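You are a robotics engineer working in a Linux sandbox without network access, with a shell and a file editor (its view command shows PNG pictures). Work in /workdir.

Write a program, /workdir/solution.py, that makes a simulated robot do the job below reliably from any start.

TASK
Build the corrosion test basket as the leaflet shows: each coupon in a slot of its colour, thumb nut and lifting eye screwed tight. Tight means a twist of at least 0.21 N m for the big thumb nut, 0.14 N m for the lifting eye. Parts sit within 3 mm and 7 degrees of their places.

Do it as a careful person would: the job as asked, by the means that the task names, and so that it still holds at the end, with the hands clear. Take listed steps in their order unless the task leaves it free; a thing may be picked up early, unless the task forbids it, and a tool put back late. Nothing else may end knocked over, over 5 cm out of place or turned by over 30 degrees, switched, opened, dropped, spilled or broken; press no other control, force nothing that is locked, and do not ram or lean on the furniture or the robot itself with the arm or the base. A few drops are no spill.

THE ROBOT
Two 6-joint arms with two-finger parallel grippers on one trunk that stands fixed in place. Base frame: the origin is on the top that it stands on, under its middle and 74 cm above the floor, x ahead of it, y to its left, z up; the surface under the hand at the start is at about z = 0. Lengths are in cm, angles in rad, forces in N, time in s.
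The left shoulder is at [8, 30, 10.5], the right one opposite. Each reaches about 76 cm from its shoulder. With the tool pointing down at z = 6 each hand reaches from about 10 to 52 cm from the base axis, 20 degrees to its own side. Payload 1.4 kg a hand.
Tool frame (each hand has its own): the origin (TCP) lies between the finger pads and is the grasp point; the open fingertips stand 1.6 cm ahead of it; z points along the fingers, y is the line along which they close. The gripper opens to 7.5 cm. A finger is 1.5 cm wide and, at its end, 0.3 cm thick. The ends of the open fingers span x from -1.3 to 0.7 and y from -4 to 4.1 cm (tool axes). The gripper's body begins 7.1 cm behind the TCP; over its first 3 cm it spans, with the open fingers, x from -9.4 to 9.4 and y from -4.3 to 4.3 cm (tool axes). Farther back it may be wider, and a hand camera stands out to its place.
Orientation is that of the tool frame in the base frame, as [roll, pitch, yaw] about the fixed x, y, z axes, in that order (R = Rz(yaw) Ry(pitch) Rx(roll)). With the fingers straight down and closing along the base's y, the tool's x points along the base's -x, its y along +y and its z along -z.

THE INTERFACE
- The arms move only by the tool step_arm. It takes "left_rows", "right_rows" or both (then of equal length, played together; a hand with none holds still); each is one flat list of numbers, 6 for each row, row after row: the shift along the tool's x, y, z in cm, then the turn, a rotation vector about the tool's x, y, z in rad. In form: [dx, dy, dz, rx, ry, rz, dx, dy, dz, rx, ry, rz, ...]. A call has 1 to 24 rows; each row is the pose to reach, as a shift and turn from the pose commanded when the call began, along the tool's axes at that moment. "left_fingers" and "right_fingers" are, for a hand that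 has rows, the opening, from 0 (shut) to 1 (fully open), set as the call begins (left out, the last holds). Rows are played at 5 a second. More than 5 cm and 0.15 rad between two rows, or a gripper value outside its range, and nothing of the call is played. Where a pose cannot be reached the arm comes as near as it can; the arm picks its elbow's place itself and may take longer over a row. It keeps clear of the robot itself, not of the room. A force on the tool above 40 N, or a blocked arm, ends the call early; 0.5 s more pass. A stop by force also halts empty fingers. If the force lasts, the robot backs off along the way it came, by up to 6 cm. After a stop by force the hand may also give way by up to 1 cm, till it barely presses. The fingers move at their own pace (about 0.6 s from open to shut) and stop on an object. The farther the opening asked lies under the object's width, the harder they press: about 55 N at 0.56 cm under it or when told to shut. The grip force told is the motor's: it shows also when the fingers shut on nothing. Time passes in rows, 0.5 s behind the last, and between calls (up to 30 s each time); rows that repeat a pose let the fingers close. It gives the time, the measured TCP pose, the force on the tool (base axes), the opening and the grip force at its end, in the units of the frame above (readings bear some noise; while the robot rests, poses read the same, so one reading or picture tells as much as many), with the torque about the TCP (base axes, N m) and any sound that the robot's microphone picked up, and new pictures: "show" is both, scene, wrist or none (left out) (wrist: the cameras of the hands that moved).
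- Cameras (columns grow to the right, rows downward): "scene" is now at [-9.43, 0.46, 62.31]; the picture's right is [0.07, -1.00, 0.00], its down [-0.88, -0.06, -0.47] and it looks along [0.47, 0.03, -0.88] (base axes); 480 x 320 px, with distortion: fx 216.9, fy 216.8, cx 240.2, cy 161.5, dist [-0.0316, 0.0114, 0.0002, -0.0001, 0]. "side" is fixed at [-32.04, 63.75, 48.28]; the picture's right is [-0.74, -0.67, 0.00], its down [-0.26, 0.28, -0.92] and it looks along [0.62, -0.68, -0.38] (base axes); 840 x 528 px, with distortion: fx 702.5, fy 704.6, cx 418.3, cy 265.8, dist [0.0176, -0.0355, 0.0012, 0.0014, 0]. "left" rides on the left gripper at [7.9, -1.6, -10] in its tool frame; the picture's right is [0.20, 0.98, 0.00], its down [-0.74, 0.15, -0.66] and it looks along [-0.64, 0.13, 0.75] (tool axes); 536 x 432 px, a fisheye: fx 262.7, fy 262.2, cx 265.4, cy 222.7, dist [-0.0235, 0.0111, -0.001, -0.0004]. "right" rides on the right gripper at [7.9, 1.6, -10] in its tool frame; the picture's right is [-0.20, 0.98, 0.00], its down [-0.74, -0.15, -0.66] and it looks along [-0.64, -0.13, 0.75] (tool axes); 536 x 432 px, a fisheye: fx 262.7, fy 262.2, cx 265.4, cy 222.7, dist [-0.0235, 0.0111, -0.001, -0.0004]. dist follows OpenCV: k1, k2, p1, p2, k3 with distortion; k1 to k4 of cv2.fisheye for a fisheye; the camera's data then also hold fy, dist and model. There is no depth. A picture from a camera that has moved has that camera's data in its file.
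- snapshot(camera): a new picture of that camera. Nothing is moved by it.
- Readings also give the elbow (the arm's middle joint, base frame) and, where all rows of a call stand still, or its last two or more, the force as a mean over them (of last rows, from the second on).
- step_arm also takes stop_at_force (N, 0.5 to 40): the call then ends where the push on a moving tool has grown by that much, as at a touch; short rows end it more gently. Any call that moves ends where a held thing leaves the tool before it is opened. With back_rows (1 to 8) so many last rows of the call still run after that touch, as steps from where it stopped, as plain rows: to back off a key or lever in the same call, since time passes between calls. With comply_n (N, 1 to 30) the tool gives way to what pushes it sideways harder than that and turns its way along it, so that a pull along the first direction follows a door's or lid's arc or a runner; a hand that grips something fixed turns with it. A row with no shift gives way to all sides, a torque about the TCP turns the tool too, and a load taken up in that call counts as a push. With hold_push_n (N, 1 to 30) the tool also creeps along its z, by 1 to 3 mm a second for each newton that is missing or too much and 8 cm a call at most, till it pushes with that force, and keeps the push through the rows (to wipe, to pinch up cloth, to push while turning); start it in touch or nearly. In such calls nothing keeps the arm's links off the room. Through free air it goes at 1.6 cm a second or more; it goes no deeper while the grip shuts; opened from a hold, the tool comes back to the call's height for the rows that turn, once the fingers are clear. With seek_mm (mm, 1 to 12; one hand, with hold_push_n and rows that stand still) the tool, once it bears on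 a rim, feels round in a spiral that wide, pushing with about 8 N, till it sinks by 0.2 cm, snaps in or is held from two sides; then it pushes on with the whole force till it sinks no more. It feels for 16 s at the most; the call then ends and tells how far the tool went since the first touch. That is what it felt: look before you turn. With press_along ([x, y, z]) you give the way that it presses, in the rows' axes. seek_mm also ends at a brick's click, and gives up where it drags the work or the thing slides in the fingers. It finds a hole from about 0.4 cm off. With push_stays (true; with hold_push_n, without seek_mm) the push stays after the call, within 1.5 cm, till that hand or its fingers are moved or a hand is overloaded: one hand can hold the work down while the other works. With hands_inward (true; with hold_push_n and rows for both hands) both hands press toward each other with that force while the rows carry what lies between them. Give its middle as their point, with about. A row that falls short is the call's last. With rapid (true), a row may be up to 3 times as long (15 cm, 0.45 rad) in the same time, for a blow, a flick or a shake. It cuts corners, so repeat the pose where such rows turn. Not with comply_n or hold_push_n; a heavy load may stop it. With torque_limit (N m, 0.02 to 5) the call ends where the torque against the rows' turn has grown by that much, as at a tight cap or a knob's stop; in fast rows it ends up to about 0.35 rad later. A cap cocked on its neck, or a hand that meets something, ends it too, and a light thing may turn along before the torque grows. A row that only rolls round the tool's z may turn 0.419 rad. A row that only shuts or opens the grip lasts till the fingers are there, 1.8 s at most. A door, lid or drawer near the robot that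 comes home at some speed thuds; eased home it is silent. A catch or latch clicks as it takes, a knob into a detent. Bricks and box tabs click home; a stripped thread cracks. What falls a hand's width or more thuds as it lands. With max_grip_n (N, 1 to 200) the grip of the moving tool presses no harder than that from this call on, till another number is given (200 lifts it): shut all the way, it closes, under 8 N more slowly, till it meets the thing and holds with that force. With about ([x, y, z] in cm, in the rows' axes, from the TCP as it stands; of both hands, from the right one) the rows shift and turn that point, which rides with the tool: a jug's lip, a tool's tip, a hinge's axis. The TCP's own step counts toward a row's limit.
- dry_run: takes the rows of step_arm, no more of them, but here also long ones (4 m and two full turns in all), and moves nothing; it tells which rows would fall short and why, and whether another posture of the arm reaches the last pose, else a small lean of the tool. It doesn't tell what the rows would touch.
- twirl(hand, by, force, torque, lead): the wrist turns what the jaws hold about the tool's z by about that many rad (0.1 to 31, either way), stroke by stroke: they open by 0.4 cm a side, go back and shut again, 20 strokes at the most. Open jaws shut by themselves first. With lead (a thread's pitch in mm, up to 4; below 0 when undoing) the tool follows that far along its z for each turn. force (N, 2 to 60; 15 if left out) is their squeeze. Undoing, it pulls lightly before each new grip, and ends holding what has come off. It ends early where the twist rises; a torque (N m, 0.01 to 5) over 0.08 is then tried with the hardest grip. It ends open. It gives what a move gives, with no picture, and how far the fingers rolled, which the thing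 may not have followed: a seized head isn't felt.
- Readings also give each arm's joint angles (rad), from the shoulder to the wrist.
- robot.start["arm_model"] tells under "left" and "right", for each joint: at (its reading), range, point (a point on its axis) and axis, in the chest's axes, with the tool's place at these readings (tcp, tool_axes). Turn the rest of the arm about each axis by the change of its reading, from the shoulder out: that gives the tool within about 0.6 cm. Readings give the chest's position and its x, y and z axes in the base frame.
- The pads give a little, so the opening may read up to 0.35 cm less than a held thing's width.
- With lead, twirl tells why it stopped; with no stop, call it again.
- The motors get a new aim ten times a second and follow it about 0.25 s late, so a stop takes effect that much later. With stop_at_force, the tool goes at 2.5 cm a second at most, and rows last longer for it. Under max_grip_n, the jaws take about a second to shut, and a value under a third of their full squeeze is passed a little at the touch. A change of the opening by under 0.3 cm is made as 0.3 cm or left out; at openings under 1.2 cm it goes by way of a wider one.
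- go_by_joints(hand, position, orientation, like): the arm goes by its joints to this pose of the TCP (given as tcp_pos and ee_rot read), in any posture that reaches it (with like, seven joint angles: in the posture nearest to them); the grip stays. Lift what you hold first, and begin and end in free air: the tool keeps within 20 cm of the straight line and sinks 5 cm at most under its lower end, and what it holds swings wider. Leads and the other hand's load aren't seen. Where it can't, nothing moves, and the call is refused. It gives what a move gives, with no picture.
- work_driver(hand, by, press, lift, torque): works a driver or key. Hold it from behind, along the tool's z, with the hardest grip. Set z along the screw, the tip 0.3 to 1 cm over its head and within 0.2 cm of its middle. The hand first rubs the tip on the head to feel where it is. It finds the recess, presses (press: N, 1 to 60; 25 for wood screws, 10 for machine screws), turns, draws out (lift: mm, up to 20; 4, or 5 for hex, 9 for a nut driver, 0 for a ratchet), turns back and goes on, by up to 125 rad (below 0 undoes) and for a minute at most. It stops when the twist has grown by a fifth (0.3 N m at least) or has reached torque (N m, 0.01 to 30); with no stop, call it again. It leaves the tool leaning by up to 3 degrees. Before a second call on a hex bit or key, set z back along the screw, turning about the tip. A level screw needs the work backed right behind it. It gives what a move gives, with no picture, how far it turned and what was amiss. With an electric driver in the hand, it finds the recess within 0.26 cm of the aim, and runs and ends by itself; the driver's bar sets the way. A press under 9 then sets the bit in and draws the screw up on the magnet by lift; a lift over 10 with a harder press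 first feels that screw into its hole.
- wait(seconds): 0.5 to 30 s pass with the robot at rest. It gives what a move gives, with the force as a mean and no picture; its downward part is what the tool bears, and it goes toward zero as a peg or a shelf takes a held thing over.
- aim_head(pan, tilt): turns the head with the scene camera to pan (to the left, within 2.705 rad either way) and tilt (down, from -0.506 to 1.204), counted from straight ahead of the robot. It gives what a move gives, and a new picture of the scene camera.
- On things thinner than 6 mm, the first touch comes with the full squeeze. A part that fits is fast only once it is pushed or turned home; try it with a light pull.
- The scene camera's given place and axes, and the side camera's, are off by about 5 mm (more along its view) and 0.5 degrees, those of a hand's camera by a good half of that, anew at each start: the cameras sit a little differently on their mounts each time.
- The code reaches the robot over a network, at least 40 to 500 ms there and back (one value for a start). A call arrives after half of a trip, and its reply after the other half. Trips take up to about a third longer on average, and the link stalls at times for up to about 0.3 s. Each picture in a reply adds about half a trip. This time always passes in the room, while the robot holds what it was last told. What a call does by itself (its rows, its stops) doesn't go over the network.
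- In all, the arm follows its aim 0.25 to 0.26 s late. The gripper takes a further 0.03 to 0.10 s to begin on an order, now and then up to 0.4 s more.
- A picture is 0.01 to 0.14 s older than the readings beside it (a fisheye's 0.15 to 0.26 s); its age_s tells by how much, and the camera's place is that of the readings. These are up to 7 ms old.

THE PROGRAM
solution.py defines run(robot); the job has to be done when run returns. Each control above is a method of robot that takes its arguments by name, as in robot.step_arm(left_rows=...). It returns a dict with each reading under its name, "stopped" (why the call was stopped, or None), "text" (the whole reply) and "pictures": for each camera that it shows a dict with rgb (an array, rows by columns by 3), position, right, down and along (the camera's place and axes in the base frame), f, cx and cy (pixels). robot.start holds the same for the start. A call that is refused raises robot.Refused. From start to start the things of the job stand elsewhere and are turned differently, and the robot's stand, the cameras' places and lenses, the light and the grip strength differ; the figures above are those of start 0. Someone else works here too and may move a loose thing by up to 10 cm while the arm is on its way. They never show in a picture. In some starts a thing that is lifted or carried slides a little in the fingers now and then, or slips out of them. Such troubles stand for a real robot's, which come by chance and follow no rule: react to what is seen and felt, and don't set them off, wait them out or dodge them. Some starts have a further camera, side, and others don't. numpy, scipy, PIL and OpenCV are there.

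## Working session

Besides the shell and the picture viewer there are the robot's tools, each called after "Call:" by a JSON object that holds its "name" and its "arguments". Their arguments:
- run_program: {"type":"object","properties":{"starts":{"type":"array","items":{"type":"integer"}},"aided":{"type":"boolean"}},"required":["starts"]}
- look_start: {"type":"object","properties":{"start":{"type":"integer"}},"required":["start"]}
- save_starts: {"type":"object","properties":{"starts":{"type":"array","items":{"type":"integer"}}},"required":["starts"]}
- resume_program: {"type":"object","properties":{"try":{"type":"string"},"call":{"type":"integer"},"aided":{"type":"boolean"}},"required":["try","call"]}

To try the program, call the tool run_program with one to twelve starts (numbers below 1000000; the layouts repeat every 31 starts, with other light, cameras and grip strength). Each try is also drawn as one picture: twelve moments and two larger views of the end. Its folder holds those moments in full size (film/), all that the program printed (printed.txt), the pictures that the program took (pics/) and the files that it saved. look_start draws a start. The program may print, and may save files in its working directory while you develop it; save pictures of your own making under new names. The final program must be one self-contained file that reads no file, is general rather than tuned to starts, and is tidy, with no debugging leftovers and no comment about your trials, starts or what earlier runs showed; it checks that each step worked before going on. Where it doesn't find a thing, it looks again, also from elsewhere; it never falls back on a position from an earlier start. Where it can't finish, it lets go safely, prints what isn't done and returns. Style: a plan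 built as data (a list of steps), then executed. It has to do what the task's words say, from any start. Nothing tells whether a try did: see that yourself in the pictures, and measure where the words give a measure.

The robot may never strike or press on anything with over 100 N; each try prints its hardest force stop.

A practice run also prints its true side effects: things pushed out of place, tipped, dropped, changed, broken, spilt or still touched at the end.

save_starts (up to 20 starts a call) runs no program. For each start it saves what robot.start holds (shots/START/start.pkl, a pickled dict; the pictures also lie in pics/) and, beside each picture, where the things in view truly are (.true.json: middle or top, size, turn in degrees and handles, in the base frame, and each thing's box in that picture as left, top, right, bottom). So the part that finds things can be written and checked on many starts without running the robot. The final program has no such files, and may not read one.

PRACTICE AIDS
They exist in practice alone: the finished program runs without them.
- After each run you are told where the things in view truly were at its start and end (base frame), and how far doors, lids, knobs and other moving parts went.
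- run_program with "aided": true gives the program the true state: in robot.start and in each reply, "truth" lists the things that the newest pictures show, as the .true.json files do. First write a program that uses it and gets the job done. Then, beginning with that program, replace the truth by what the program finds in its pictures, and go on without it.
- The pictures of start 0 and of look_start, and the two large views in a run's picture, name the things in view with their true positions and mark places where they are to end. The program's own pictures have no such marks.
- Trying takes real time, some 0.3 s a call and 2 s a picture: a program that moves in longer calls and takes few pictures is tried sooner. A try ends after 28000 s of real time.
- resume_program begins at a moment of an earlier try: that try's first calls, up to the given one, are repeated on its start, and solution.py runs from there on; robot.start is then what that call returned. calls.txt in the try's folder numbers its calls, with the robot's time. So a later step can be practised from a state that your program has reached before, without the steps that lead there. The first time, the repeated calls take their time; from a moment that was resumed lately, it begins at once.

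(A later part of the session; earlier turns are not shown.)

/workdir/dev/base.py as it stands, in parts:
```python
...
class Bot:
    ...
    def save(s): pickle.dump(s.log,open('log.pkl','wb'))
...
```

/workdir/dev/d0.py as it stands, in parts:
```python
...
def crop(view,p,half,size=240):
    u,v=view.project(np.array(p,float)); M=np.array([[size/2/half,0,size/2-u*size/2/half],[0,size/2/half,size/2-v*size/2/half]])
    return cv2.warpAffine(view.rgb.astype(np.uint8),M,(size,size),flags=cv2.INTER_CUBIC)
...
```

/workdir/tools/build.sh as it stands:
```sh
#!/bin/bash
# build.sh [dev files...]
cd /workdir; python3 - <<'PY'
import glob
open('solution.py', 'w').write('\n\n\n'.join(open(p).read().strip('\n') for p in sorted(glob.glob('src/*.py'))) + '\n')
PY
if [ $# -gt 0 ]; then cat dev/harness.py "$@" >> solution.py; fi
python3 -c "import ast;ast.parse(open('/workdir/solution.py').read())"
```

View /workdir/runs/045_start215/film.png

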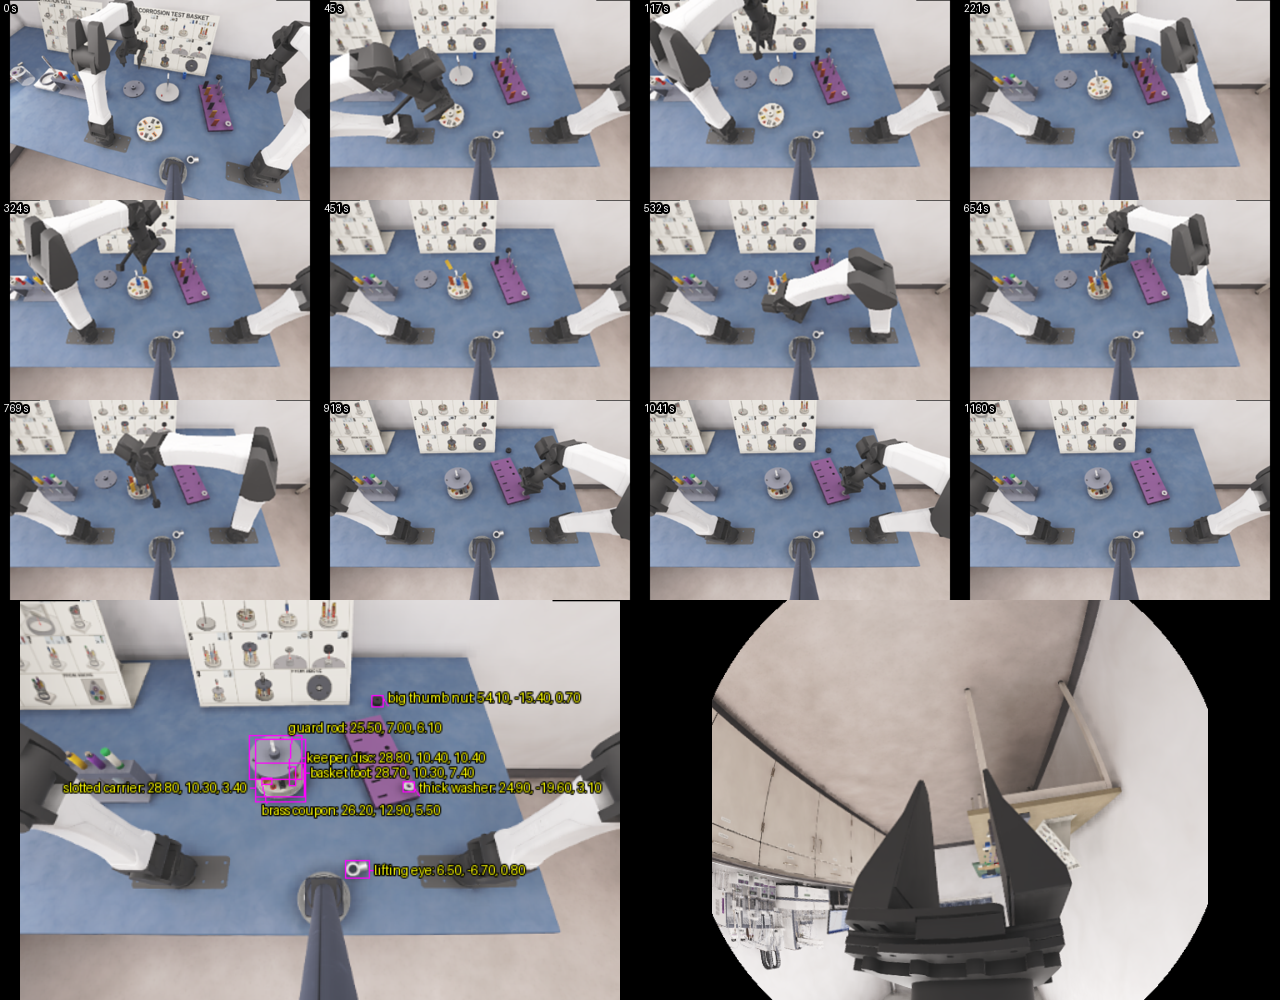

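```bash
cd /workdir; cp solution.py scratch/solution_045.py; tools/build.sh dev/trace.py dev/r1.py; cat dev/harness.py dev/trace.py dev/res.py; tail -150 runs/045_start215/calls.txt | head -85 | cut -c1-100 | paste - - - - 
```

```text
# ======== development harness (not part of the final program) ========
import os, pickle, time, traceback, sys
from PIL import Image
np.set_printoptions(precision=2, suppress=True, linewidth=170)
class Dev:
    calls = 0; t = 0; truth = {}; n = 0; logf = None; reply = None
def log(*a):
    if Dev.logf is None: Dev.logf = open('log.txt', 'w')
    print(f'[{Dev.calls:4d} {Dev.t:6.1f}]', *a, file=Dev.logf, flush=True)
def tw(T): return twist(T) * [1, 1, 1, 57.3, 57.3, 57.3]
class Wrapped:
    def __init__(s, robot): s.r = robot; s.start = robot.start; s.Refused = robot.Refused; s.note(robot.start)
    def note(s, r):
        Dev.t = r.get('time_s', Dev.t); Dev.reply = r
        for t in r.get('truth') or []: Dev.truth.setdefault(t['name'], []); 
        if r.get('truth'):
            for n in {t['name'] for t in r['truth']}: Dev.truth[n] = [t for t in r['truth'] if t['name'] == n]
    def __getattr__(s, name):
        def call(**kw):
            r = getattr(s.r, name)(**kw); Dev.calls += 1; s.note(r)
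            extra = [l for l in r['text'].split('\n') if not any(l.startswith(p) for p in ('time_s', 'left_', 'right_', 'chest', 'head', 'left joints', 'right joints', 'pictures', 'truth'))]
            if r.get('stopped') or (extra and name != 'snapshot'): log('  !', name, r.get('stopped'), '|', ' / '.join(extra)[:500])
            return r
        return call
_fit = fit
def fit(view, model, guess, spread, screens=(), *a, **k):
    f = _fit(view, model, guess, spread, screens, *a, **k)
    who = sys._getframe(1); label = who.f_code.co_name + '_' + str(who.f_locals.get('name') or getattr(who.f_locals.get('thing'), 'name', '')).replace(' ', '')
    Dev.n += 1
    log(f'  fit{Dev.n} {label} share {f.share:.2f} n {f.count} moved', tw(inv(guess) @ f.pose))
    try:
        e = placed(inv(view.pose) @ f.pose, visible_edges(view, model, f.pose, screens))
        uv, _, off, h = find_edges(view, e, 1.5)
        lo = np.maximum(uv.min(0) - 20, 0).astype(int); hi = np.minimum(uv.max(0) + 20, view.rgb.shape[1::-1]).astype(int)
        sc = min(8, 520 / max(hi - lo))
        im = cv2.resize(view.rgb[lo[1]:hi[1], lo[0]:hi[0]].astype(np.uint8), None, fx=sc, fy=sc, interpolation=cv2.INTER_CUBIC)
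        for p, ok in zip(uv, (h > 5) & (abs(off) < .6)):
            q = (p - lo + .5) * sc - .5
            cv2.circle(im, (int(q[0] * 16), int(q[1] * 16)), 18, (0, 255, 0) if ok else (255, 0, 255), -1, cv2.LINE_AA, 4)
        cv2.putText(im, f'{Dev.n} {label}', (3, 14), 0, .5, (255, 255, 0), 1)
        os.makedirs('fits', exist_ok=True); Image.fromarray(im).save(f'fits/{Dev.n:03d}.jpg', quality=88)
    except Exception as ex: log('  no overlay', ex)
    return f
class _P(pickle.Pickler):
    def persistent_id(s, o): return 'robot' if isinstance(o, Wrapped) else None
def dump(obj, path):
    class P(pickle.Pickler):
        def reducer_override(s, o):
            if isinstance(o, type) or type(o).__name__ == 'function':
                if globals().get(o.__name__) is o and o.__module__ == __name__: return (getattr, (_NS, o.__name__))
            return NotImplemented
        def persistent_id(s, o): return 'robot' if isinstance(o, Wrapped) else 'ns' if o is _NS else None
    with open(path, 'wb') as f: P(f).dump((obj, Dev.calls))
def save_state(obj, tag=''):
    os.makedirs('states', exist_ok=True); dump(obj, f'states/{Dev.calls}.pkl'); log('STATE', Dev.calls, tag)
class _NSC:
    def __getattr__(s, n): return globals()[n]
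_NS = _NSC()
def load_state(path, robot):
    class U(pickle.Unpickler):
        def persistent_load(s, pid): return robot if pid == 'robot' else _NS
    obj, Dev.calls = U(open(path, 'rb')).load()
    return obj
TRUE_NAMES = {'foot': 'basket foot', 'carrier': 'slotted carrier', 'keeper': 'keeper disc', 'sleeve': 'spacer sleeve', 'nut': 'big thumb nut', 'eye': 'lifting eye', 'washer': 'thick washer'}
def true_pose(name):
    if name == 'rack':
        w = Dev.truth['thick washer'][0]; yaw = (w['yaw'] + 90) * DEG
        return at(*w['centre'][:2], 0, yaw) @ at(10.5, 3.2)
    t = Dev.truth[TRUE_NAMES[name]][0]
    return at(*t['centre'][:2], t['foot_top_z'][0], t['yaw'] * DEG)
def truth_line(*names):
    return '; '.join(f"{n} {t['centre']} yaw {t['yaw']} tilt {t['tilt']}" for n in names for t in Dev.truth.get(TRUE_NAMES.get(n, n), []))

# ---- tracing
def _desc(x):
    if isinstance(x, Thing): return x.name
    if isinstance(x, Arm): return x.side
    if isinstance(x, Step): return f'<{x.action} {x.part}>'
    if isinstance(x, Grip): return f'grip({x.merit:.1f} {x.arm.side if x.arm else None} w{x.handle.width if x.arm else 0} lean {np.arcsin(-x.hold[2, 0]) / DEG if x.arm else 0:.0f}/{180 - tilt_of(x.hold) / DEG if x.arm else 0:.0f} to {x.bearer.name if x.bearer else None})'
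    if isinstance(x, np.ndarray): return str(x[:3, 3]) if x.shape == (4, 4) else str(x) if x.size < 8 else '..'
    if isinstance(x, (list, tuple)): return '[' + ','.join(_desc(y) for y in x[:4]) + ']'
    if isinstance(x, float): return f'{x:.2f}'
    if isinstance(x, (View, Survey)): return ''
    return str(x)
Dev.depth = 0
def _trace(cls, name, after=None, enter=True):
    f = getattr(cls, name)
    def g(self, *a, **k):
        if enter: log('.' * Dev.depth + name, *[_desc(x) for x in a])
        Dev.depth += 1
        try: r = f(self, *a, **k)
        finally: Dev.depth -= 1
        if after: log('.' * Dev.depth + '=' + name, _desc(r), after(self, *a))
        return r
    setattr(cls, name, g)
def nearest_truth(thing):
    names = [TRUE_NAMES[thing.kind]] if thing.kind in TRUE_NAMES else ['guard rod'] if thing.kind == 'guard' else [c + ' coupon' for c in ('copper', 'brass', 'steel')] if thing.kind == 'coupon' else []
    l = [t for n in names for t in Dev.truth.get(n, [])]
    return min(l, key=lambda t: norm(np.array(t['centre']) - thing.middle)) if l else None
def where(thing):
    T = thing.pose; s = f'{thing.name} est {T[:3, 3]} yaw {yaw_of(T) / DEG:.1f} tilt {tilt_of(T) / DEG:.1f}'
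    if isinstance(thing.bearer, Arm): s += f' inhand {thing.local[:3, 3]}'
    elif thing.bearer: s += f' local {tw(thing.local)}'
    t = nearest_truth(thing)
    if t: s += f" TRUE {t['centre']} z0 {t['foot_top_z'][0]} yaw {t['yaw']} tilt {t['tilt']}"
    return s
def armline(arm):
    T = arm.pose
    return f'tcp {T[:3, 3]} lean {180 - tilt_of(T) / DEG:.0f} gap {arm.gap} F {arm.force} lag {np.round((arm.aim - arm.read) * 1000).astype(int)}'
for _n in ('survey', 'look_at', 'locate', 'review', 'fetch', 'take_aim', 'insert', 'put_down', 'hunt', 'fit', 'stand', 'screw', 'recover', 'seek', 'acquaint'): _trace(Builder, _n)
_trace(Builder, 'pick', lambda s, t, g: armline(g.arm))
_trace(Builder, 'inspect', lambda s, t, xy: where(t))
_trace(Silhouettes, 'find', lambda s, *a: '', False)
_trace(Builder, 'let_go')
_trace(Builder, 'push_to', lambda s, arm, t, seat, h, p: f'to {h:.2f} rel {tw(inv(seat) @ t.pose)} F {arm.force}', False)
_trace(Eyes, 'see', lambda s, arm, v, t: arm.side + ' ' + where(t), False)
_trace(Arm, 'settle', lambda s, T, p=AXIS, *a: f'miss {s.miss(T, p)} rot {tw(inv(T) @ s.pose)[3:]} droop {np.round(s.droop * 1000).astype(int)}', False)
_trace(Builder, 'enter', lambda s, arm, t, seat, h: f'{t.name} at {t.height_over(seat) - h:.2f}', False)
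_trace(Arm, 'fingers', lambda s, *a: armline(s), False)
_trace(Bench, 'route', lambda s, arm, goal, *a: f'{arm.side} to {goal[:3, 3]} lean {180 - tilt_of(goal) / DEG:.0f}', False)
_trace(Builder, 'sweep', lambda s, arm, *a: armline(arm) + f' M {arm.torque[2]} tw {arm.twisting():.2f}', False)
_trace(Planner, 'station', lambda s, *a: '', False)
_ti = Trouble.__init__
def _tinit(s, *a): _ti(s, *a); log('TROUBLE', *a)
Trouble.__init__ = _tinit
View.__getstate__ = lambda s: {**s.__dict__, 'rgb': cv2.imencode('.png', s.rgb.astype(np.uint8))[1]}
View.__setstate__ = lambda s, d: s.__dict__.update({**d, 'rgb': cv2.imdecode(d['rgb'], 1).astype(np.float32)})
_see = Eyes.see
def _see_saved(self, arm, view, thing):
    if sys._getframe(1).f_code.co_name != 'see' and not os.environ.get('OFFLINE'):
        os.makedirs('sees', exist_ok=True); c, self.bench.clutter = self.bench.clutter, None
        dump((self, arm, view, thing, Dev.truth), f'sees/{Dev.n + 1}.pkl'); self.bench.clutter = c
    return _see(self, arm, view, thing)
Eyes.see = _see_saved
def resume(robot, path):
    robot = Wrapped(robot); b = load_state(path, robot)
    for t in b.things.values(): t.edges, t.shape = KINDS[t.kind]
    b.plan = PLAN
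    return robot, b
382 868.8 s step_arm	383 869.1 s snapshot	384 874.9 s step_arm	385 879.5 s step_arm
386 885.2 s step_arm	387 889.4 s step_arm	388 889.7 s snapshot	389 891.5 s step_arm
390 893.9 s step_arm	391 896.3 s step_arm	392 898.1 s step_arm	393 900.7 s step_arm
394 903.1 s step_arm	395 904.7 s step_arm	396 905.0 s snapshot	397 907.0 s step_arm
398 909.4 s step_arm	399 911.8 s step_arm	400 913.4 s step_arm	401 914.6 s step_arm
402 916.2 s step_arm	403 917.8 s step_arm	404 918.1 s snapshot	405 922.3 s step_arm
406 922.6 s snapshot	407 924.4 s step_arm	408 926.4 s step_arm	409 929.1 s step_arm
410 931.3 s step_arm	411 933.5 s step_arm	412 933.8 s snapshot	413 936.1 s step_arm
414 937.6 s step_arm	415 940.0 s step_arm	416 942.4 s step_arm	417 944.0 s step_arm
418 945.2 s step_arm	419 946.6 s step_arm	420 948.5 s step_arm	421 948.9 s snapshot
422 954.2 s step_arm	423 954.4 s snapshot	424 956.2 s step_arm	425 958.6 s step_arm
426 960.4 s step_arm	427 963.0 s step_arm	428 965.2 s step_arm	429 967.3 s step_arm
430 967.6 s snapshot	431 969.9 s step_arm	432 971.3 s step_arm	433 973.7 s step_arm
434 976.1 s step_arm	435 977.9 s step_arm	436 979.4 s step_arm	437 981.5 s step_arm
438 981.8 s snapshot	439 984.1 s step_arm	440 985.5 s step_arm	441 987.9 s step_arm
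442 989.7 s step_arm	443 991.3 s step_arm	444 993.4 s step_arm	445 993.6 s snapshot
446 996.0 s step_arm	447 997.4 s step_arm	448 999.8 s step_arm	449 1002.2 s step_arm
450 1003.8 s step_arm	451 1005.0 s step_arm	452 1006.4 s step_arm	453 1008.0 s step_arm
454 1008.4 s snapshot	455 1010.4 s step_arm	456 1010.7 s snapshot	457 1012.5 s step_arm
458 1014.9 s step_arm	459 1017.3 s step_arm	460 1019.1 s step_arm	461 1021.7 s step_arm
462 1023.9 s step_arm	463 1025.6 s step_arm	464 1025.9 s snapshot	465 1027.8 s step_arm
466 1030.2 s step_arm			
```

Call:
{"name": "run_program", "arguments": {"starts": [215], "aided": true}}

```text
start 215: the program ran to its end; ended at 1402 s after 669 calls; force stops 0; side effects: none; picture: runs/046_start215/film.png
truly, at the start (base frame, cm): basket foot middle [36.6, 10.3, 7.4], turned -120.0 degrees; slotted carrier middle [14.9, 13.4, 1.8], turned -128.0 degrees; keeper disc middle [34.9, 28.2, 1.2], turned 132.0 degrees; copper coupon middle [23.1, -13.7, 3.9], turned -74.0 degrees; brass coupon middle [39.2, -9.0, 3.9], turned -74.0 degrees; steel coupon middle [31.1, -11.4, 3.9], turned -74.0 degrees; copper coupon middle [35.2, -10.2, 3.9], turned -74.0 degrees; brass coupon middle [27.1, -12.5, 3.9], turned -74.0 degrees; steel coupon middle [43.3, -7.9, 3.9], turned -74.0 degrees; guard rod middle [36.9, -16.2, 4.5], turned -74.0 degrees; guard rod middle [40.9, -15.0, 4.5], turned -74.0 degrees; guard rod middle [45.0, -13.9, 4.5], turned -74.0 degrees; spacer sleeve middle [49.2, 3.6, 2.0], turned 158.0 degrees; thick washer middle [24.8, -19.6, 3.1], turned -74.0 degrees; big thumb nut middle [54.1, -15.4, 0.7], turned -30.0 degrees; lifting eye middle [6.5, -6.7, 0.8], turned -168.0 degrees
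truly, at the end (base frame, cm): basket foot middle [28.9, 10.3, 7.4], turned -107.0 degrees; slotted carrier middle [28.9, 10.2, 3.4], turned -106.0 degrees; keeper disc middle [28.9, 10.2, 10.4], turned 134.0 degrees; copper coupon middle [27.7, 6.9, 5.5], turned -106.0 degrees; brass coupon middle [26.4, 12.8, 5.5], turned -46.0 degrees; steel coupon middle [32.3, 11.1, 5.5], turned 14.0 degrees; copper coupon middle [29.9, 13.7, 5.5], turned -106.0 degrees; brass coupon middle [31.3, 7.7, 5.5], turned -46.0 degrees; steel coupon middle [25.3, 9.5, 5.5], turned 14.0 degrees; guard rod middle [33.2, 9.0, 6.1], turned -76.0 degrees; guard rod middle [27.8, 14.7, 6.1], turned -150.0 degrees; guard rod middle [25.5, 7.0, 6.1], turned -121.0 degrees; spacer sleeve middle [28.9, 10.2, 7.2], turned 96.0 degrees; thick washer middle [28.9, 10.2, 11.8], turned -138.0 degrees; big thumb nut middle [28.9, 10.3, 12.7], turned -10.0 degrees; lifting eye middle [28.9, 10.3, 16.0], turned 11.0 degrees
brass coupon at [-1.66 -3.12  2.  ] tilt 180
t 1401.0 calls 669
```

```bash
cd /workdir; grep -a -n "TROUBLE\|STATE" runs/046_start215/log.txt | cut -c1-160
```

```text
1:[   0    0.0] STATE 0 0 calibrate cameras
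6:[   6   15.6] STATE 6 1 find parts
56:[  29   77.1] STATE 29 2 stand foot
90:[  47  134.5] STATE 47 3 fit carrier
102:[  53  147.4] TROUBLE the left arm was stopped: stopped in row 6 (left hand): the held thing left the tool; the commanded pose is now the measured one
152:[  82  206.3] STATE 82 4 fit sleeve
188:[ 103  249.3] STATE 103 5 fit coupon 1
223:[ 120  281.5] STATE 120 6 fit coupon 2
271:[ 145  326.9] STATE 145 7 fit coupon 3
304:[ 162  358.6] STATE 162 8 fit coupon 4
337:[ 182  398.4] STATE 182 9 fit coupon 5
352:[ 191  417.3] TROUBLE the left arm was stopped: stopped in row 5 (left hand): the held thing left the tool; the commanded pose is now the measured one
454:[ 260  572.7] STATE 260 10 fit coupon 6
487:[ 277  605.9] STATE 277 11 fit guard rod 1
521:[ 299  655.7] STATE 299 12 fit guard rod 2
555:[ 323  715.7] STATE 323 13 fit guard rod 3
589:[ 345  768.9] STATE 345 14 fit keeper
628:[ 369  825.0] STATE 369 15 fit washer
661:[ 387  859.8] STATE 387 16 fit nut
710:[ 417  926.0] STATE 417 17 screw nut
838:[ 540 1155.3] STATE 540 18 fit eye
904:[ 578 1233.7] STATE 578 19 screw eye
1002:[ 668 1401.0] STATE 668 end
```

```bash
cd /workdir; ls runs/045_start215/pics/*.png | tail -32 | xargs -n1 basename | paste - - - - - - - -; awk '/STATE .* 15 fit washer/,/STATE .* 16 fit/' runs/046_start215/log.txt | cut -c1-230 | head -90
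```

```text
368_right.png	379_right.png	380_scene.png	385_left.png	391_left.png	404_left.png	405_scene.png	407_left.png
414_left.png	423_scene.png	428_right.png	436_right.png	445_scene.png	447_right.png	453_right.png	462_scene.png
464_right.png	471_right.png	479_right.png	486_right.png	496_scene.png	498_right.png	506_right.png	515_scene.png
517_right.png	524_right.png	532_scene.png	534_right.png	540_right.png	550_scene.png	555_left.png	563_left.png
[ 369  825.0] STATE 369 15 fit washer
[ 369  825.0] fit <fit washer>
[ 369  825.0] .fetch <fit washer>
[ 369  825.0] ..review
[ 370  825.0] ..pick washer grip(2.3 left w2.5 lean 30/30 to foot)
[ 370  825.0] ...=route [[-0.69 -0.01  1.6   1.19  0.04  0.17],[-1.25  0.83  0.92  0.99  0.33  0.69]] left to [ 25.73 -19.07   6.18] lean 30
[ 372  830.7]   fit187 sight_rack share 0.90 n 115 moved [-0.05  0.05  0.12  0.15  0.06  0.05]
[ 372  830.7] ...=see True left rack est [ 35.26 -13.19  -0.07] yaw 16.8 tilt 0.1
[ 375  837.7] ...=settle None miss [-0.11 -0.1   0.16] rot [-0.02 -0.06  0.06] droop [  0  -6  10 -11  -2   0]
[ 377  842.1] ...=fingers None tcp [ 25.58 -18.98   3.98] lean 30 gap 2.34 F [0.9 0.  0.7] lag [ 2 -2 -1 -5 -4  0]
[ 378  844.3] ..=pick None tcp [ 25.63 -19.13   7.16] lean 30 gap 2.34 F [ 0.2 -0.7  0.3] lag [  0  -7  17 -11  -2   1]
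[ 378  844.3] .insert washer 3.30 0.00
[ 378  844.3] ..take_aim washer 3.30 0
[ 378  844.3] ...=route [[-0.53 -0.02  1.67  1.22 -0.46 -0.96]] left to [30.27 11.24 17.64] lean 30
[ 380  848.3]   fit188 in_hand_washer share 0.78 n 21 moved [-0.15  0.   -0.03 -0.25 -0.44  0.33]
[ 380  848.3]   fit189 in_hand_washer share 0.74 n 20 moved [-0.01 -0.01  0.01 -0.24 -0.21  0.32]
[ 380  848.3]   fit190 in_hand_washer share 0.85 n 23 moved [-0.03  0.02  0.01 -0.22  1.55  0.26]
[ 380  848.3]   fit191 in_hand_washer share 0.78 n 21 moved [-0.15  0.   -0.03 -0.26 -0.45  0.34]
[ 380  848.3]   fit192 in_hand_washer share 0.74 n 20 moved [-0.01 -0.01  0.01 -0.25 -0.22  0.33]
[ 380  848.3]   fit193 in_hand_washer share 0.85 n 23 moved [-0.02  0.02  0.01 -0.22  1.56  0.27]
[ 380  848.3] ...=see True left washer est [30.18 10.52 16.36] yaw -44.4 tilt 0.9 inhand [-0.08  0.    1.37] TRUE [29.1, 10.2, 16.7] z0 16.4 yaw -135.0 tilt 1
[ 380  848.3]   fit194 sight_foot share 0.79 n 119 moved [-0.05 -0.09  0.02 -0.24  0.09  0.13]
[ 380  848.3] ...=see True left foot est [29.82 10.67  0.02] yaw -104.1 tilt 0.2 TRUE [28.8, 10.3, 7.4] z0 0.0 yaw -105.0 tilt 0
[ 381  850.7] ...=settle None miss [-0.06 -0.04 -0.14] rot [ 0.01 -0.27  0.27] droop [  0  -6  10 -11  -2   0]
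[ 382  853.3] ...=push_to -0.16 to 1.90 rel [-0.   -0.05  1.74 -0.32 -0.08 -0.  ] F [-0.3  0.7 -0.8]
[ 382  853.3] ..=enter True washer at -1.56
[ 383  855.5] ..=push_to 0.37 to -0.45 rel [-0.01 -0.07 -0.08 -0.09 -0.47 -0.04] F [ 1.  -0.2  3.2]
[ 383  855.5] .let_go washer
[ 385  858.2] ..=fingers None tcp [29.78 11.33 12.53] lean 30 gap 3.43 F [1.8 0.5 1.1] lag [ 1 -5  7 -7 -4 -1]
[ 387  859.8]   fit195 sight_foot share 0.73 n 138 moved [-0.05 -0.    0.04 -0.19  0.31  0.23]
[ 387  859.8] ..=see True left foot est [29.79 10.65  0.04] yaw -104.0 tilt 0.3 TRUE [28.8, 10.3, 7.4] z0 0.0 yaw -105.0 tilt 0
[ 387  859.8]   fit196 refine_washer share 0.81 n 17 moved [ 0.01  0.   -0.08  0.27 -0.9   0.  ]
[ 387  859.8] .=see True left washer est [29.81 10.58 11.54] yaw -44.0 tilt 0.3 local [ 0.   0.  11.5  0.   0.  60. ] TRUE [28.8, 10.3, 11.8] z0 11.6 yaw -135.0 tilt 0
[ 387  859.8] STATE 387 16 fit nut
```

```bash
cd /workdir; python3 - <<'E'
from PIL import Image, ImageDraw
fs='428_right 436_right 447_right 453_right 464_right 471_right 479_right 486_right 498_right 506_right 555_left 563_left'.split()
W=Image.new('RGB',(4*480,3*390))
for i,f in enumerate(fs):
    im=Image.open(f'runs/045_start215/pics/{f}.png').convert('RGB').crop((148,90,388,285)).resize((480,390),Image.BICUBIC)
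    ImageDraw.Draw(im).text((4,4),f,fill='yellow'); W.paste(im,(i%4*480,i//4*390))
W.save('scratch/a.png')
E
cat runs/045_start215/pics/436_right.json | head -c 900; grep -n "REVERSIBLE" -r src
```

```text
{"position": [23.93, -31.87, 12.19], "right": [-0.9722, 0.1565, 0.1742], "down": [0.2185, 0.3379, 0.9155], "along": [0.0844, 0.9281, -0.3626], "f": 262.7, "cx": 265.4, "cy": 222.7, "fy": 262.2, "dist": [-0.0235, 0.0111, -0.001, -0.0004], "model": "fisheye", "age_s": 0.25}src/h_plan.py:207:        if thing.lying and thing.kind in REVERSIBLE:
src/e1_parts.py:182:REVERSIBLE = ("sleeve", "coupon")
```

View /workdir/scratch/a.png

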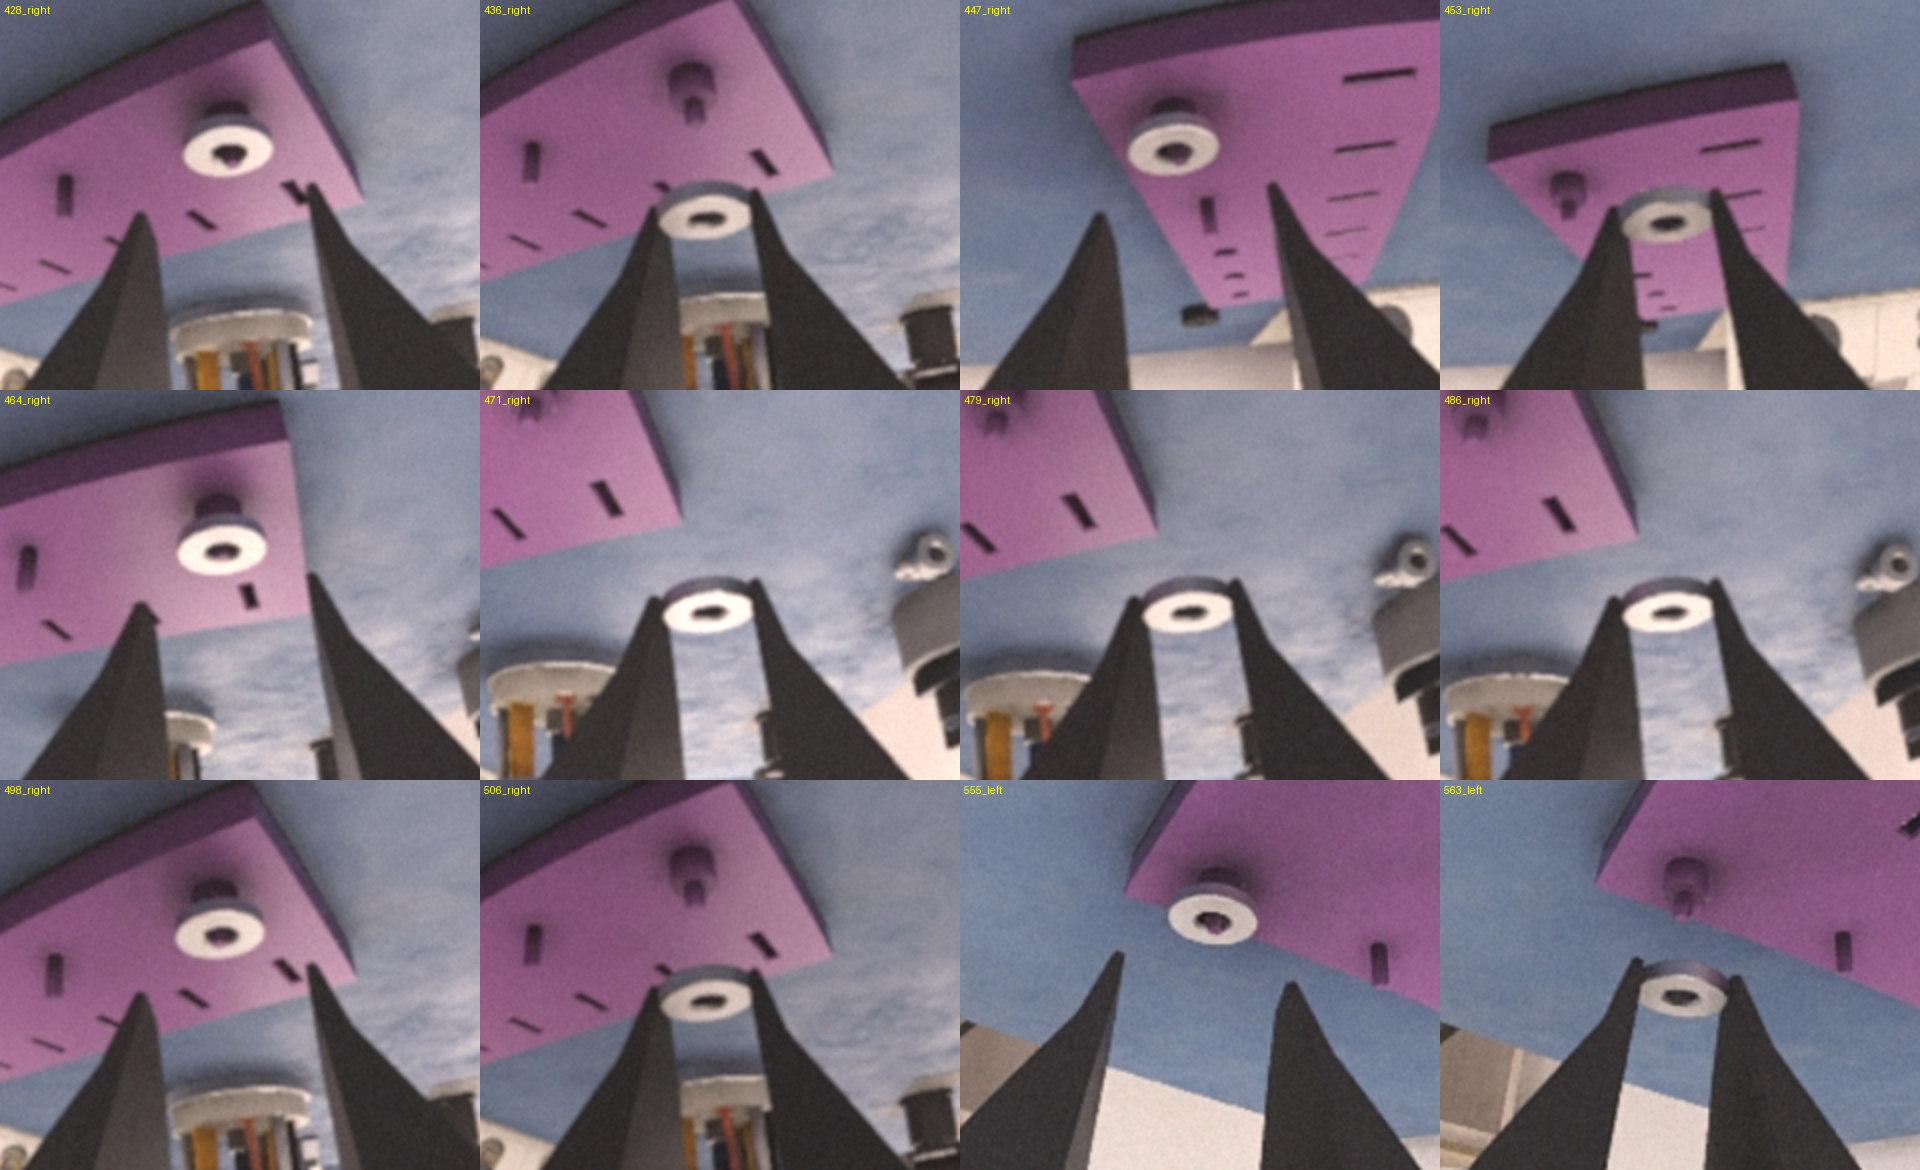

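```bash
cd /workdir; grep -a -c "put_down washer" runs/04[1-46]_start*/log.txt | grep -v ":0"; echo; grep -a -h " \.*put_down" runs/04[1-46]_start*/log.txt | awk '{print $(NF-1), $NF}' | sed 's/.*put_down//' | sort | uniq -c; cat dev/off.py; sed -n 150,200p src/e1_parts.py
```

```text
runs/042_start184/log.txt:3
runs/042_start185/log.txt:1
runs/043_start191/log.txt:1
runs/043_start196/log.txt:1
runs/044_start206/log.txt:1
runs/044_start207/log.txt:1

     17  eye
     25  foot
      8  washer
      2 coupon 5
# offline replay of saved sightings: exec this, then see_case(run, n)
import sys,glob,os
os.environ['OFFLINE']='1'
exec(''.join(open(f).read() for f in sorted(glob.glob('/workdir/src/*.py'))+['/workdir/dev/harness.py','/workdir/dev/trace.py']))
os.makedirs('/workdir/runs/000_off',exist_ok=True); os.chdir('/workdir/runs/000_off'); Dev.logf=sys.stdout
def rundir(r): return sorted(glob.glob(f'/workdir/runs/*{r}'))[-1]
def case(r,n):
    eyes,arm,view,thing,Dev.truth=load_state(f'{rundir(r)}/sees/{n}.pkl',None)
    for t in eyes.bench.things.values(): t.edges,t.shape=KINDS[t.kind]
    for a in eyes.bench.arms.values(): a.__dict__.setdefault('shunned',[])
    return eyes,arm,view,thing
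def state(r,n):
    b=load_state(f'{rundir(r)}/states/{n}.pkl',None)
    for t in b.things.values(): t.edges,t.shape=KINDS[t.kind]
    return b
if __name__=='__main__' and len(sys.argv)>2 and sys.argv[0].endswith('off.py'):
    for n in sys.argv[2:]:
        eyes,arm,view,thing=case(sys.argv[1],n); eyes.see(arm,view,thing)

def cylinder(radius, low, high, x=0.0, y=0.0):
    """A block of a part's shape: middle x and y, half length, half width, corner radius, bottom and top."""
    return x, y, 0, 0, radius, low, high


def slab(half_length, half_width, low, high):
    return 0, 0, half_length, half_width, 0, low, high


KINDS = {
    "foot": (foot_edges, [cylinder(6, 0, 1.5), cylinder(0.3, 1.5, 3, *PIN[:2]), cylinder(0.4, 1.5, ROD_TOP)]),
    "carrier": (carrier_edges, [cylinder(5.6, 0, 1.8), cylinder(1.2, 1.8, 3.6)]),
    "sleeve": (sleeve_edges, [cylinder(0.9, 0, 4)]),
    "coupon": (coupon_edges, [slab(1, 0.15, 0, 7)]),
    "guard": (guard_edges, [cylinder(0.5, 0, 7.1), cylinder(0.3, 7.1, 8.1)]),
    "keeper": (keeper_edges, [cylinder(5.6, 0, 0.8), cylinder(1.2, 0.8, 2.4)]),
    "washer": (washer_edges, [cylinder(1.25, 0, 0.5)]),
    "nut": (nut_edges, [cylinder(1.6, 0, 1.3)]),
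    "eye": (eye_edges, [cylinder(1.05, 0, 1.8), slab(1.55, 0.35, 1.8, 4.6)]),
    "rack": (rack_edges, [slab(12.8, 5.5, 0, 1.8)]),
}
LYING_EDGES = {"guard": lying_guard_edges, "eye": lambda eye: eye_edges(eye, 0.045)}
# How a part can rest on a level top: the height of its middle, the tilt of its axis, and its roll about that axis.
RESTS = {
    "sleeve": [(2.0, 0, 0), (0.9, PI / 2, 0)],
    "coupon": [(0.15, PI / 2, 0), (1.0, PI / 2, PI / 2)],
    "guard": [(0.5, PI / 2, 0), (4.05, 0, 0)],
    "washer": [(0.25, 0, 0)],
    "nut": [(0.65, 0, 0)],
    "eye": [(0.89, 103 * DEG, 0)],
}
REVERSIBLE = ("sleeve", "coupon")


def lain(kind, places):
    """The pose of a part whose middle, yaw, tilt and roll are given, or a stack of such poses."""
    places = np.asarray(places, float)
    T = np.zeros(places.shape[:-1] + (4, 4))
    T[..., :3, :3], T[..., 3, 3] = Rotation.from_euler("ZXZ", places[..., 3:]).as_matrix(), 1
    T[..., :3, 3] = places[..., :3] - KINDS[kind][1][-1][-1] / 2 * T[..., :3, 2]
    return T


def at_rest(kind, T):
    """The poses in which a part can rest on the bench at the place T, the usual one first."""
    return [T @ lain(kind, (0, 0, height, 0, tilt, roll)) for height, tilt, roll in RESTS.get(kind, ())] or [T]


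def corners(x, y, half_x, half_y, radius, low, high, yaw=0.0, margin=0.0):
    rim = np.array([polar(1, (i + 0.5) * PI / 8) for i in range(16)])
```

```bash
cd /workdir; awk '/STATE .* 9 fit coupon 5/,/STATE .* 10 fit/' runs/046_start215/log.txt | grep -a -v "  fit[0-9]" | cut -c1-210 | head -70; ls runs/046_start215/pics/*.png | xargs -n1 basename | sed -n 38,70p | paste - - - - - - - -
```

```text
[ 182  398.4] STATE 182 9 fit coupon 5
[ 182  398.4] fit <fit coupon 5>
[ 182  398.4] .fetch <fit coupon 5>
[ 182  398.4] ..review
[ 183  398.4] ..pick coupon 5 grip(2.3 left w0.3 lean 35/35 to carrier)
[ 183  398.4] ...=route [[-0.35 -0.12  1.74  1.29 -0.61 -1.45],[-0.78  0.6   1.2   0.79 -0.29 -0.41]] left to [40.15 -8.3  10.25] lean 35
[ 185  403.2] ...=see True left rack est [ 35.17 -13.52  -0.03] yaw 16.6 tilt 0.0
[ 188  410.7] ...=settle None miss [0.06 0.05 0.02] rot [-0.18 -0.16 -0.14] droop [ 3 -4 -2  2 -2 -1]
[ 189  413.1] ...=fingers None tcp [40.22 -8.23  7.42] lean 35 gap 0.23 F [ 0.2  0.2 -0.1] lag [ 3 -5 -1  1 -1 -2]
[ 190  415.3] ..=pick None tcp [40.23 -8.15  9.61] lean 35 gap 0.23 F [ 0.4 -0.9 -0.9] lag [  2 -12 -23  16  -1   1]
[ 190  415.3] .insert coupon 5 1.40 0.00
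[ 190  415.3] ..take_aim coupon 5 1.40 0
[ 190  415.3] ...=route [[-0.81  0.02  1.33  1.39  0.51  0.86],[-0.73 -0.86  2.4   0.81  0.41  0.39],[-0.63 -0.4   2.18  0.76 -0.1  -0.12]] left to [27.19 13.31 13.35] lean 35
[ 191  417.3]   ! step_arm stopped in row 5 (left hand): the held thing left the tool; the commanded pose is now the measured one | stopped in row 5 (left hand): the held thing left the tool; the commanded pose
[ 191  417.3] TROUBLE the left arm was stopped: stopped in row 5 (left hand): the held thing left the tool; the commanded pose is now the measured one
[ 191  417.3] recover <fit coupon 5>
[ 192  418.9] .=fingers None tcp [37.69 -3.06 14.39] lean 29 gap 1.49 F [-0.1  0.2 -0.4] lag [-1 -2  1  0  1 -1]
[ 193  421.0] .hunt coupon 5
[ 193  421.0] ..=route [[1.5  0.   1.35 1.3  0.   0.  ]] left to [ 8.09 61.87 25.01] lean 28
[ 197  430.7] ..inspect coupon 5 [35.04 -0.56]
[ 197  430.7] ...=route [[-1.5  -0.01  1.11  1.37  0.01 -0.  ],[0.78 0.28 1.27 1.26 0.01 0.01],[0.78 0.24 1.6  0.96 0.01 0.01]] right to [32.15 -3.49 11.43] lean 20
[ 200  441.1] ...=route [[0.68 0.35 1.44 1.13 0.28 0.87]] right to [35.06 -4.67 11.43] lean 20
[ 202  444.4] ...=find [[34.44  2.92  1.  ],0.98] 
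[ 202  444.4] ...=see True right coupon 5 est [34.52  2.95  0.99] yaw 85.8 tilt 90.0 TRUE [35.0, -0.5, 1.0] z0 0.0 yaw -61.0 tilt 90
[ 202  444.4] ..=inspect [right,] coupon 5 est [34.52  2.95  0.99] yaw 85.8 tilt 90.0 TRUE [35.0, -0.5, 1.0] z0 0.0 yaw -61.0 tilt 90
[ 202  444.4] fit <fit coupon 5>
[ 202  444.4] .fetch <fit coupon 5>
[ 202  444.4] ..review
[ 203  444.4] ..pick coupon 5 grip(0.4 right w0.3 lean -75/75 to None)
[ 203  444.4] ...=route [[0.71 0.59 1.33 1.17 0.26 1.36]] right to [37.52 -2.4   5.06] lean 15
[ 205  452.3] ...=see True right coupon 5 est [34.37  2.93  0.96] yaw 25.1 tilt 90.0 TRUE [35.0, -0.5, 1.0] z0 0.0 yaw -61.0 tilt 90
[ 206  455.2] ...=settle None miss [ 0.32 -0.16  0.23] rot [ 0.48  0.31 -0.22] droop [0 0 0 0 0 0]
[ 207  457.2] ...=settle None miss [0.09 0.01 0.14] rot [0.15 0.16 0.05] droop [0 0 0 0 0 0]
[ 208  459.6] ...=fingers None tcp [37.52 -2.38  2.17] lean 15 gap 0.23 F [0.3 0.1 0.1] lag [ 0 -2  8 -6  3  1]
[ 209  461.8] ..=pick None tcp [37.59 -2.32  4.68] lean 15 gap 0.23 F [ 2.4  1.8 -0.2] lag [  0 -13  -2   8   0   1]
[ 209  461.8] ..put_down coupon 5
[ 209  461.8] ...=route [[0.71 0.44 1.16 1.33 0.26 1.37],[1.26 0.06 1.88 0.96 0.09 0.3 ],[1.26 0.09 2.01 0.8  0.09 0.3 ]] right to [15.   -1.17  5.21] lean 15
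[ 211  466.4] ...=see True right coupon 5 est [14.89  5.15  3.87] yaw 55.6 tilt 89.8 inhand [-5.76 -0.01  2.73] TRUE [13.7, 1.6, 3.8] z0 2.6 yaw 82.0 tilt 92
[ 212  469.8] ...let_go coupon 5
[ 214  472.4] ....=fingers None tcp [15.07 -0.98  2.28] lean 16 gap 1.22 F [-0.4  1.4 -0.4] lag [ 0  0 -1  1  0  1]
[ 215  474.1] ...locate coupon 5
[ 215  474.1] ....look_at coupon 5 [left,right]
[ 215  474.1] .....=route [[ 1.28 -0.09  1.92  0.97  0.02  0.01]] right to [13.87 -2.45 12.28] lean 20
[ 217  476.4] .....=see True right coupon 5 est [15.04  5.4   1.06] yaw 45.2 tilt 90.0 TRUE [13.8, 1.7, 1.0] z0 0.0 yaw -91.0 tilt 90
[ 217  476.4] ..review
[ 218  476.4] ..pick coupon 5 grip(2.0 right w0.3 lean -50/50 to rack)
[ 218  476.4] ...=route [[ 1.16 -0.24  2.45  0.28  0.27  0.32]] right to [15.05 -1.17  4.93] lean 40
[ 220  481.6] ...=see True right coupon 5 est [15.    5.6   1.03] yaw -5.5 tilt 90.0 TRUE [13.8, 1.7, 1.0] z0 0.0 yaw -91.0 tilt 90
[ 223  489.1] ...=settle None miss [ 0.02 -0.09 -0.18] rot [0.21 0.27 0.09] droop [-2 -1 -8  6  4  1]
[ 224  492.0] ...=fingers None tcp [15.11 -1.06  1.73] lean 40 gap 0.23 F [-0.3  0.1 -0.3] lag [-1 -4 -8  6  6  1]
[ 225  494.2] ..=pick None tcp [15.17 -0.91  4.9 ] lean 40 gap 0.23 F [-0.5  0.2 -0.6] lag [-1 -5 -1 -1  4  2]
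[ 225  494.2] ..put_down coupon 5
[ 225  494.2] ...insert coupon 5 1.40
[ 225  494.2] ....take_aim coupon 5 1.40 0
[ 225  494.2] .....=route [[ 1.16 -0.25  2.37  0.37  0.27  0.32],[ 0.17  0.09  2.17  1.03  0.87 -1.39]] right to [ 26.66 -10.63  11.46] lean 50
[ 228  502.3] .....=see True right coupon 5 est [26.68 -9.9   4.8 ] yaw -73.0 tilt 0.9 inhand [-4.67 -0.01  4.79] TRUE [25.4, -10.3, 8.2] z0 4.7 yaw -74.0 tilt 179
[ 228  502.3] .....=see True right rack est [ 35.33 -13.22   0.06] yaw 16.5 tilt 0.2
[ 232  511.0] .....=settle None miss [0.03 0.07 0.02] rot [-0.18  0.1  -0.06] droop [-1 -2 -4  7  1 -1]
[ 233  513.4] .....=push_to 0.04 to 0.40 rel [-0.07 -0.06  0.44 -0.25  0.26 -0.13] F [-0.7  0.5 -0.9]
[ 233  513.4] ....=enter True coupon 5 at -0.96
[ 234  515.0] ....=push_to 0.32 to -0.45 rel [-0.06 -0.08 -0.13 -0.07  0.24 -0.18] F [-1.2  0.  -0.1]
[ 234  515.0] ...let_go coupon 5
[ 236  517.6] ....=fingers None tcp [ 24.56 -13.97   7.03] lean 50 gap 1.22 F [-0.6 -0.3 -0.4] lag [-1 -1 -4  7  1  0]
[ 237  519.4] ..review
[ 238  519.4] ..pick coupon 5 grip(2.3 left w0.3 lean 35/35 to carrier)
[ 238  519.4] ...=route [[ 0.05 -0.03  2.09  1.37  0.85 -1.21],[-1.5  -0.01  1.11  1.38 -0.   -0.  ],[-1.5   0.    1.35  1.3   0.    0.  ]] right to [  7.87 -62.06  24.78] lean 28
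[ 240  528.4] ...=route [[-1.14  0.36  1.48  0.7  -0.09 -0.1 ],[-1.15  0.36  1.55  0.62 -0.09 -0.1 ]] left to [ 24.27 -12.75  10.36] lean 35
[ 243  538.2] ...=see True left rack est [ 35.36 -13.29   0.01] yaw 17.1 tilt 0.3
[ 244  541.2] ...=settle None miss [0.11 0.04 0.13] rot [ 0.06 -0.18 -0.21] droop [0 0 0 0 0 0]
[ 247  548.1] ...=settle None miss [-0.1  -0.17 -0.04] rot [ 0.09 -0.01  0.16] droop [ 2 -1  1 -1 -3  0]
157_left.png	165_left.png	174_left.png	175_scene.png	177_left.png	184_left.png	192_left.png	193_scene.png
195_left.png	203_left.png	213_left.png	214_scene.png	216_left.png	228_scene.png	229_scene.png	232_right.png
234_right.png	235_scene.png	237_right.png	243_right.png	250_right.png	251_scene.png	253_right.png	261_right.png
272_scene.png	277_left.png	286_left.png	295_left.png	296_scene.png	298_left.png	303_left.png	313_left.png
314_scene.png							
```

```bash
cd /workdir; python3 - <<'E'
from PIL import Image, ImageDraw
fs='232_right 234_right 237_right 243_right 253_right 261_right'.split()
W=Image.new('RGB',(3*640,2*520))
for i,f in enumerate(fs):
    im=Image.open(f'runs/046_start215/pics/{f}.png').convert('RGB').crop((108,50,428,310)).resize((640,520),Image.BICUBIC)
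    ImageDraw.Draw(im).text((4,4),f,fill='yellow'); W.paste(im,(i%3*640,i//3*520))
W.save('scratch/a.png')
E
```

```text
(no output)
```

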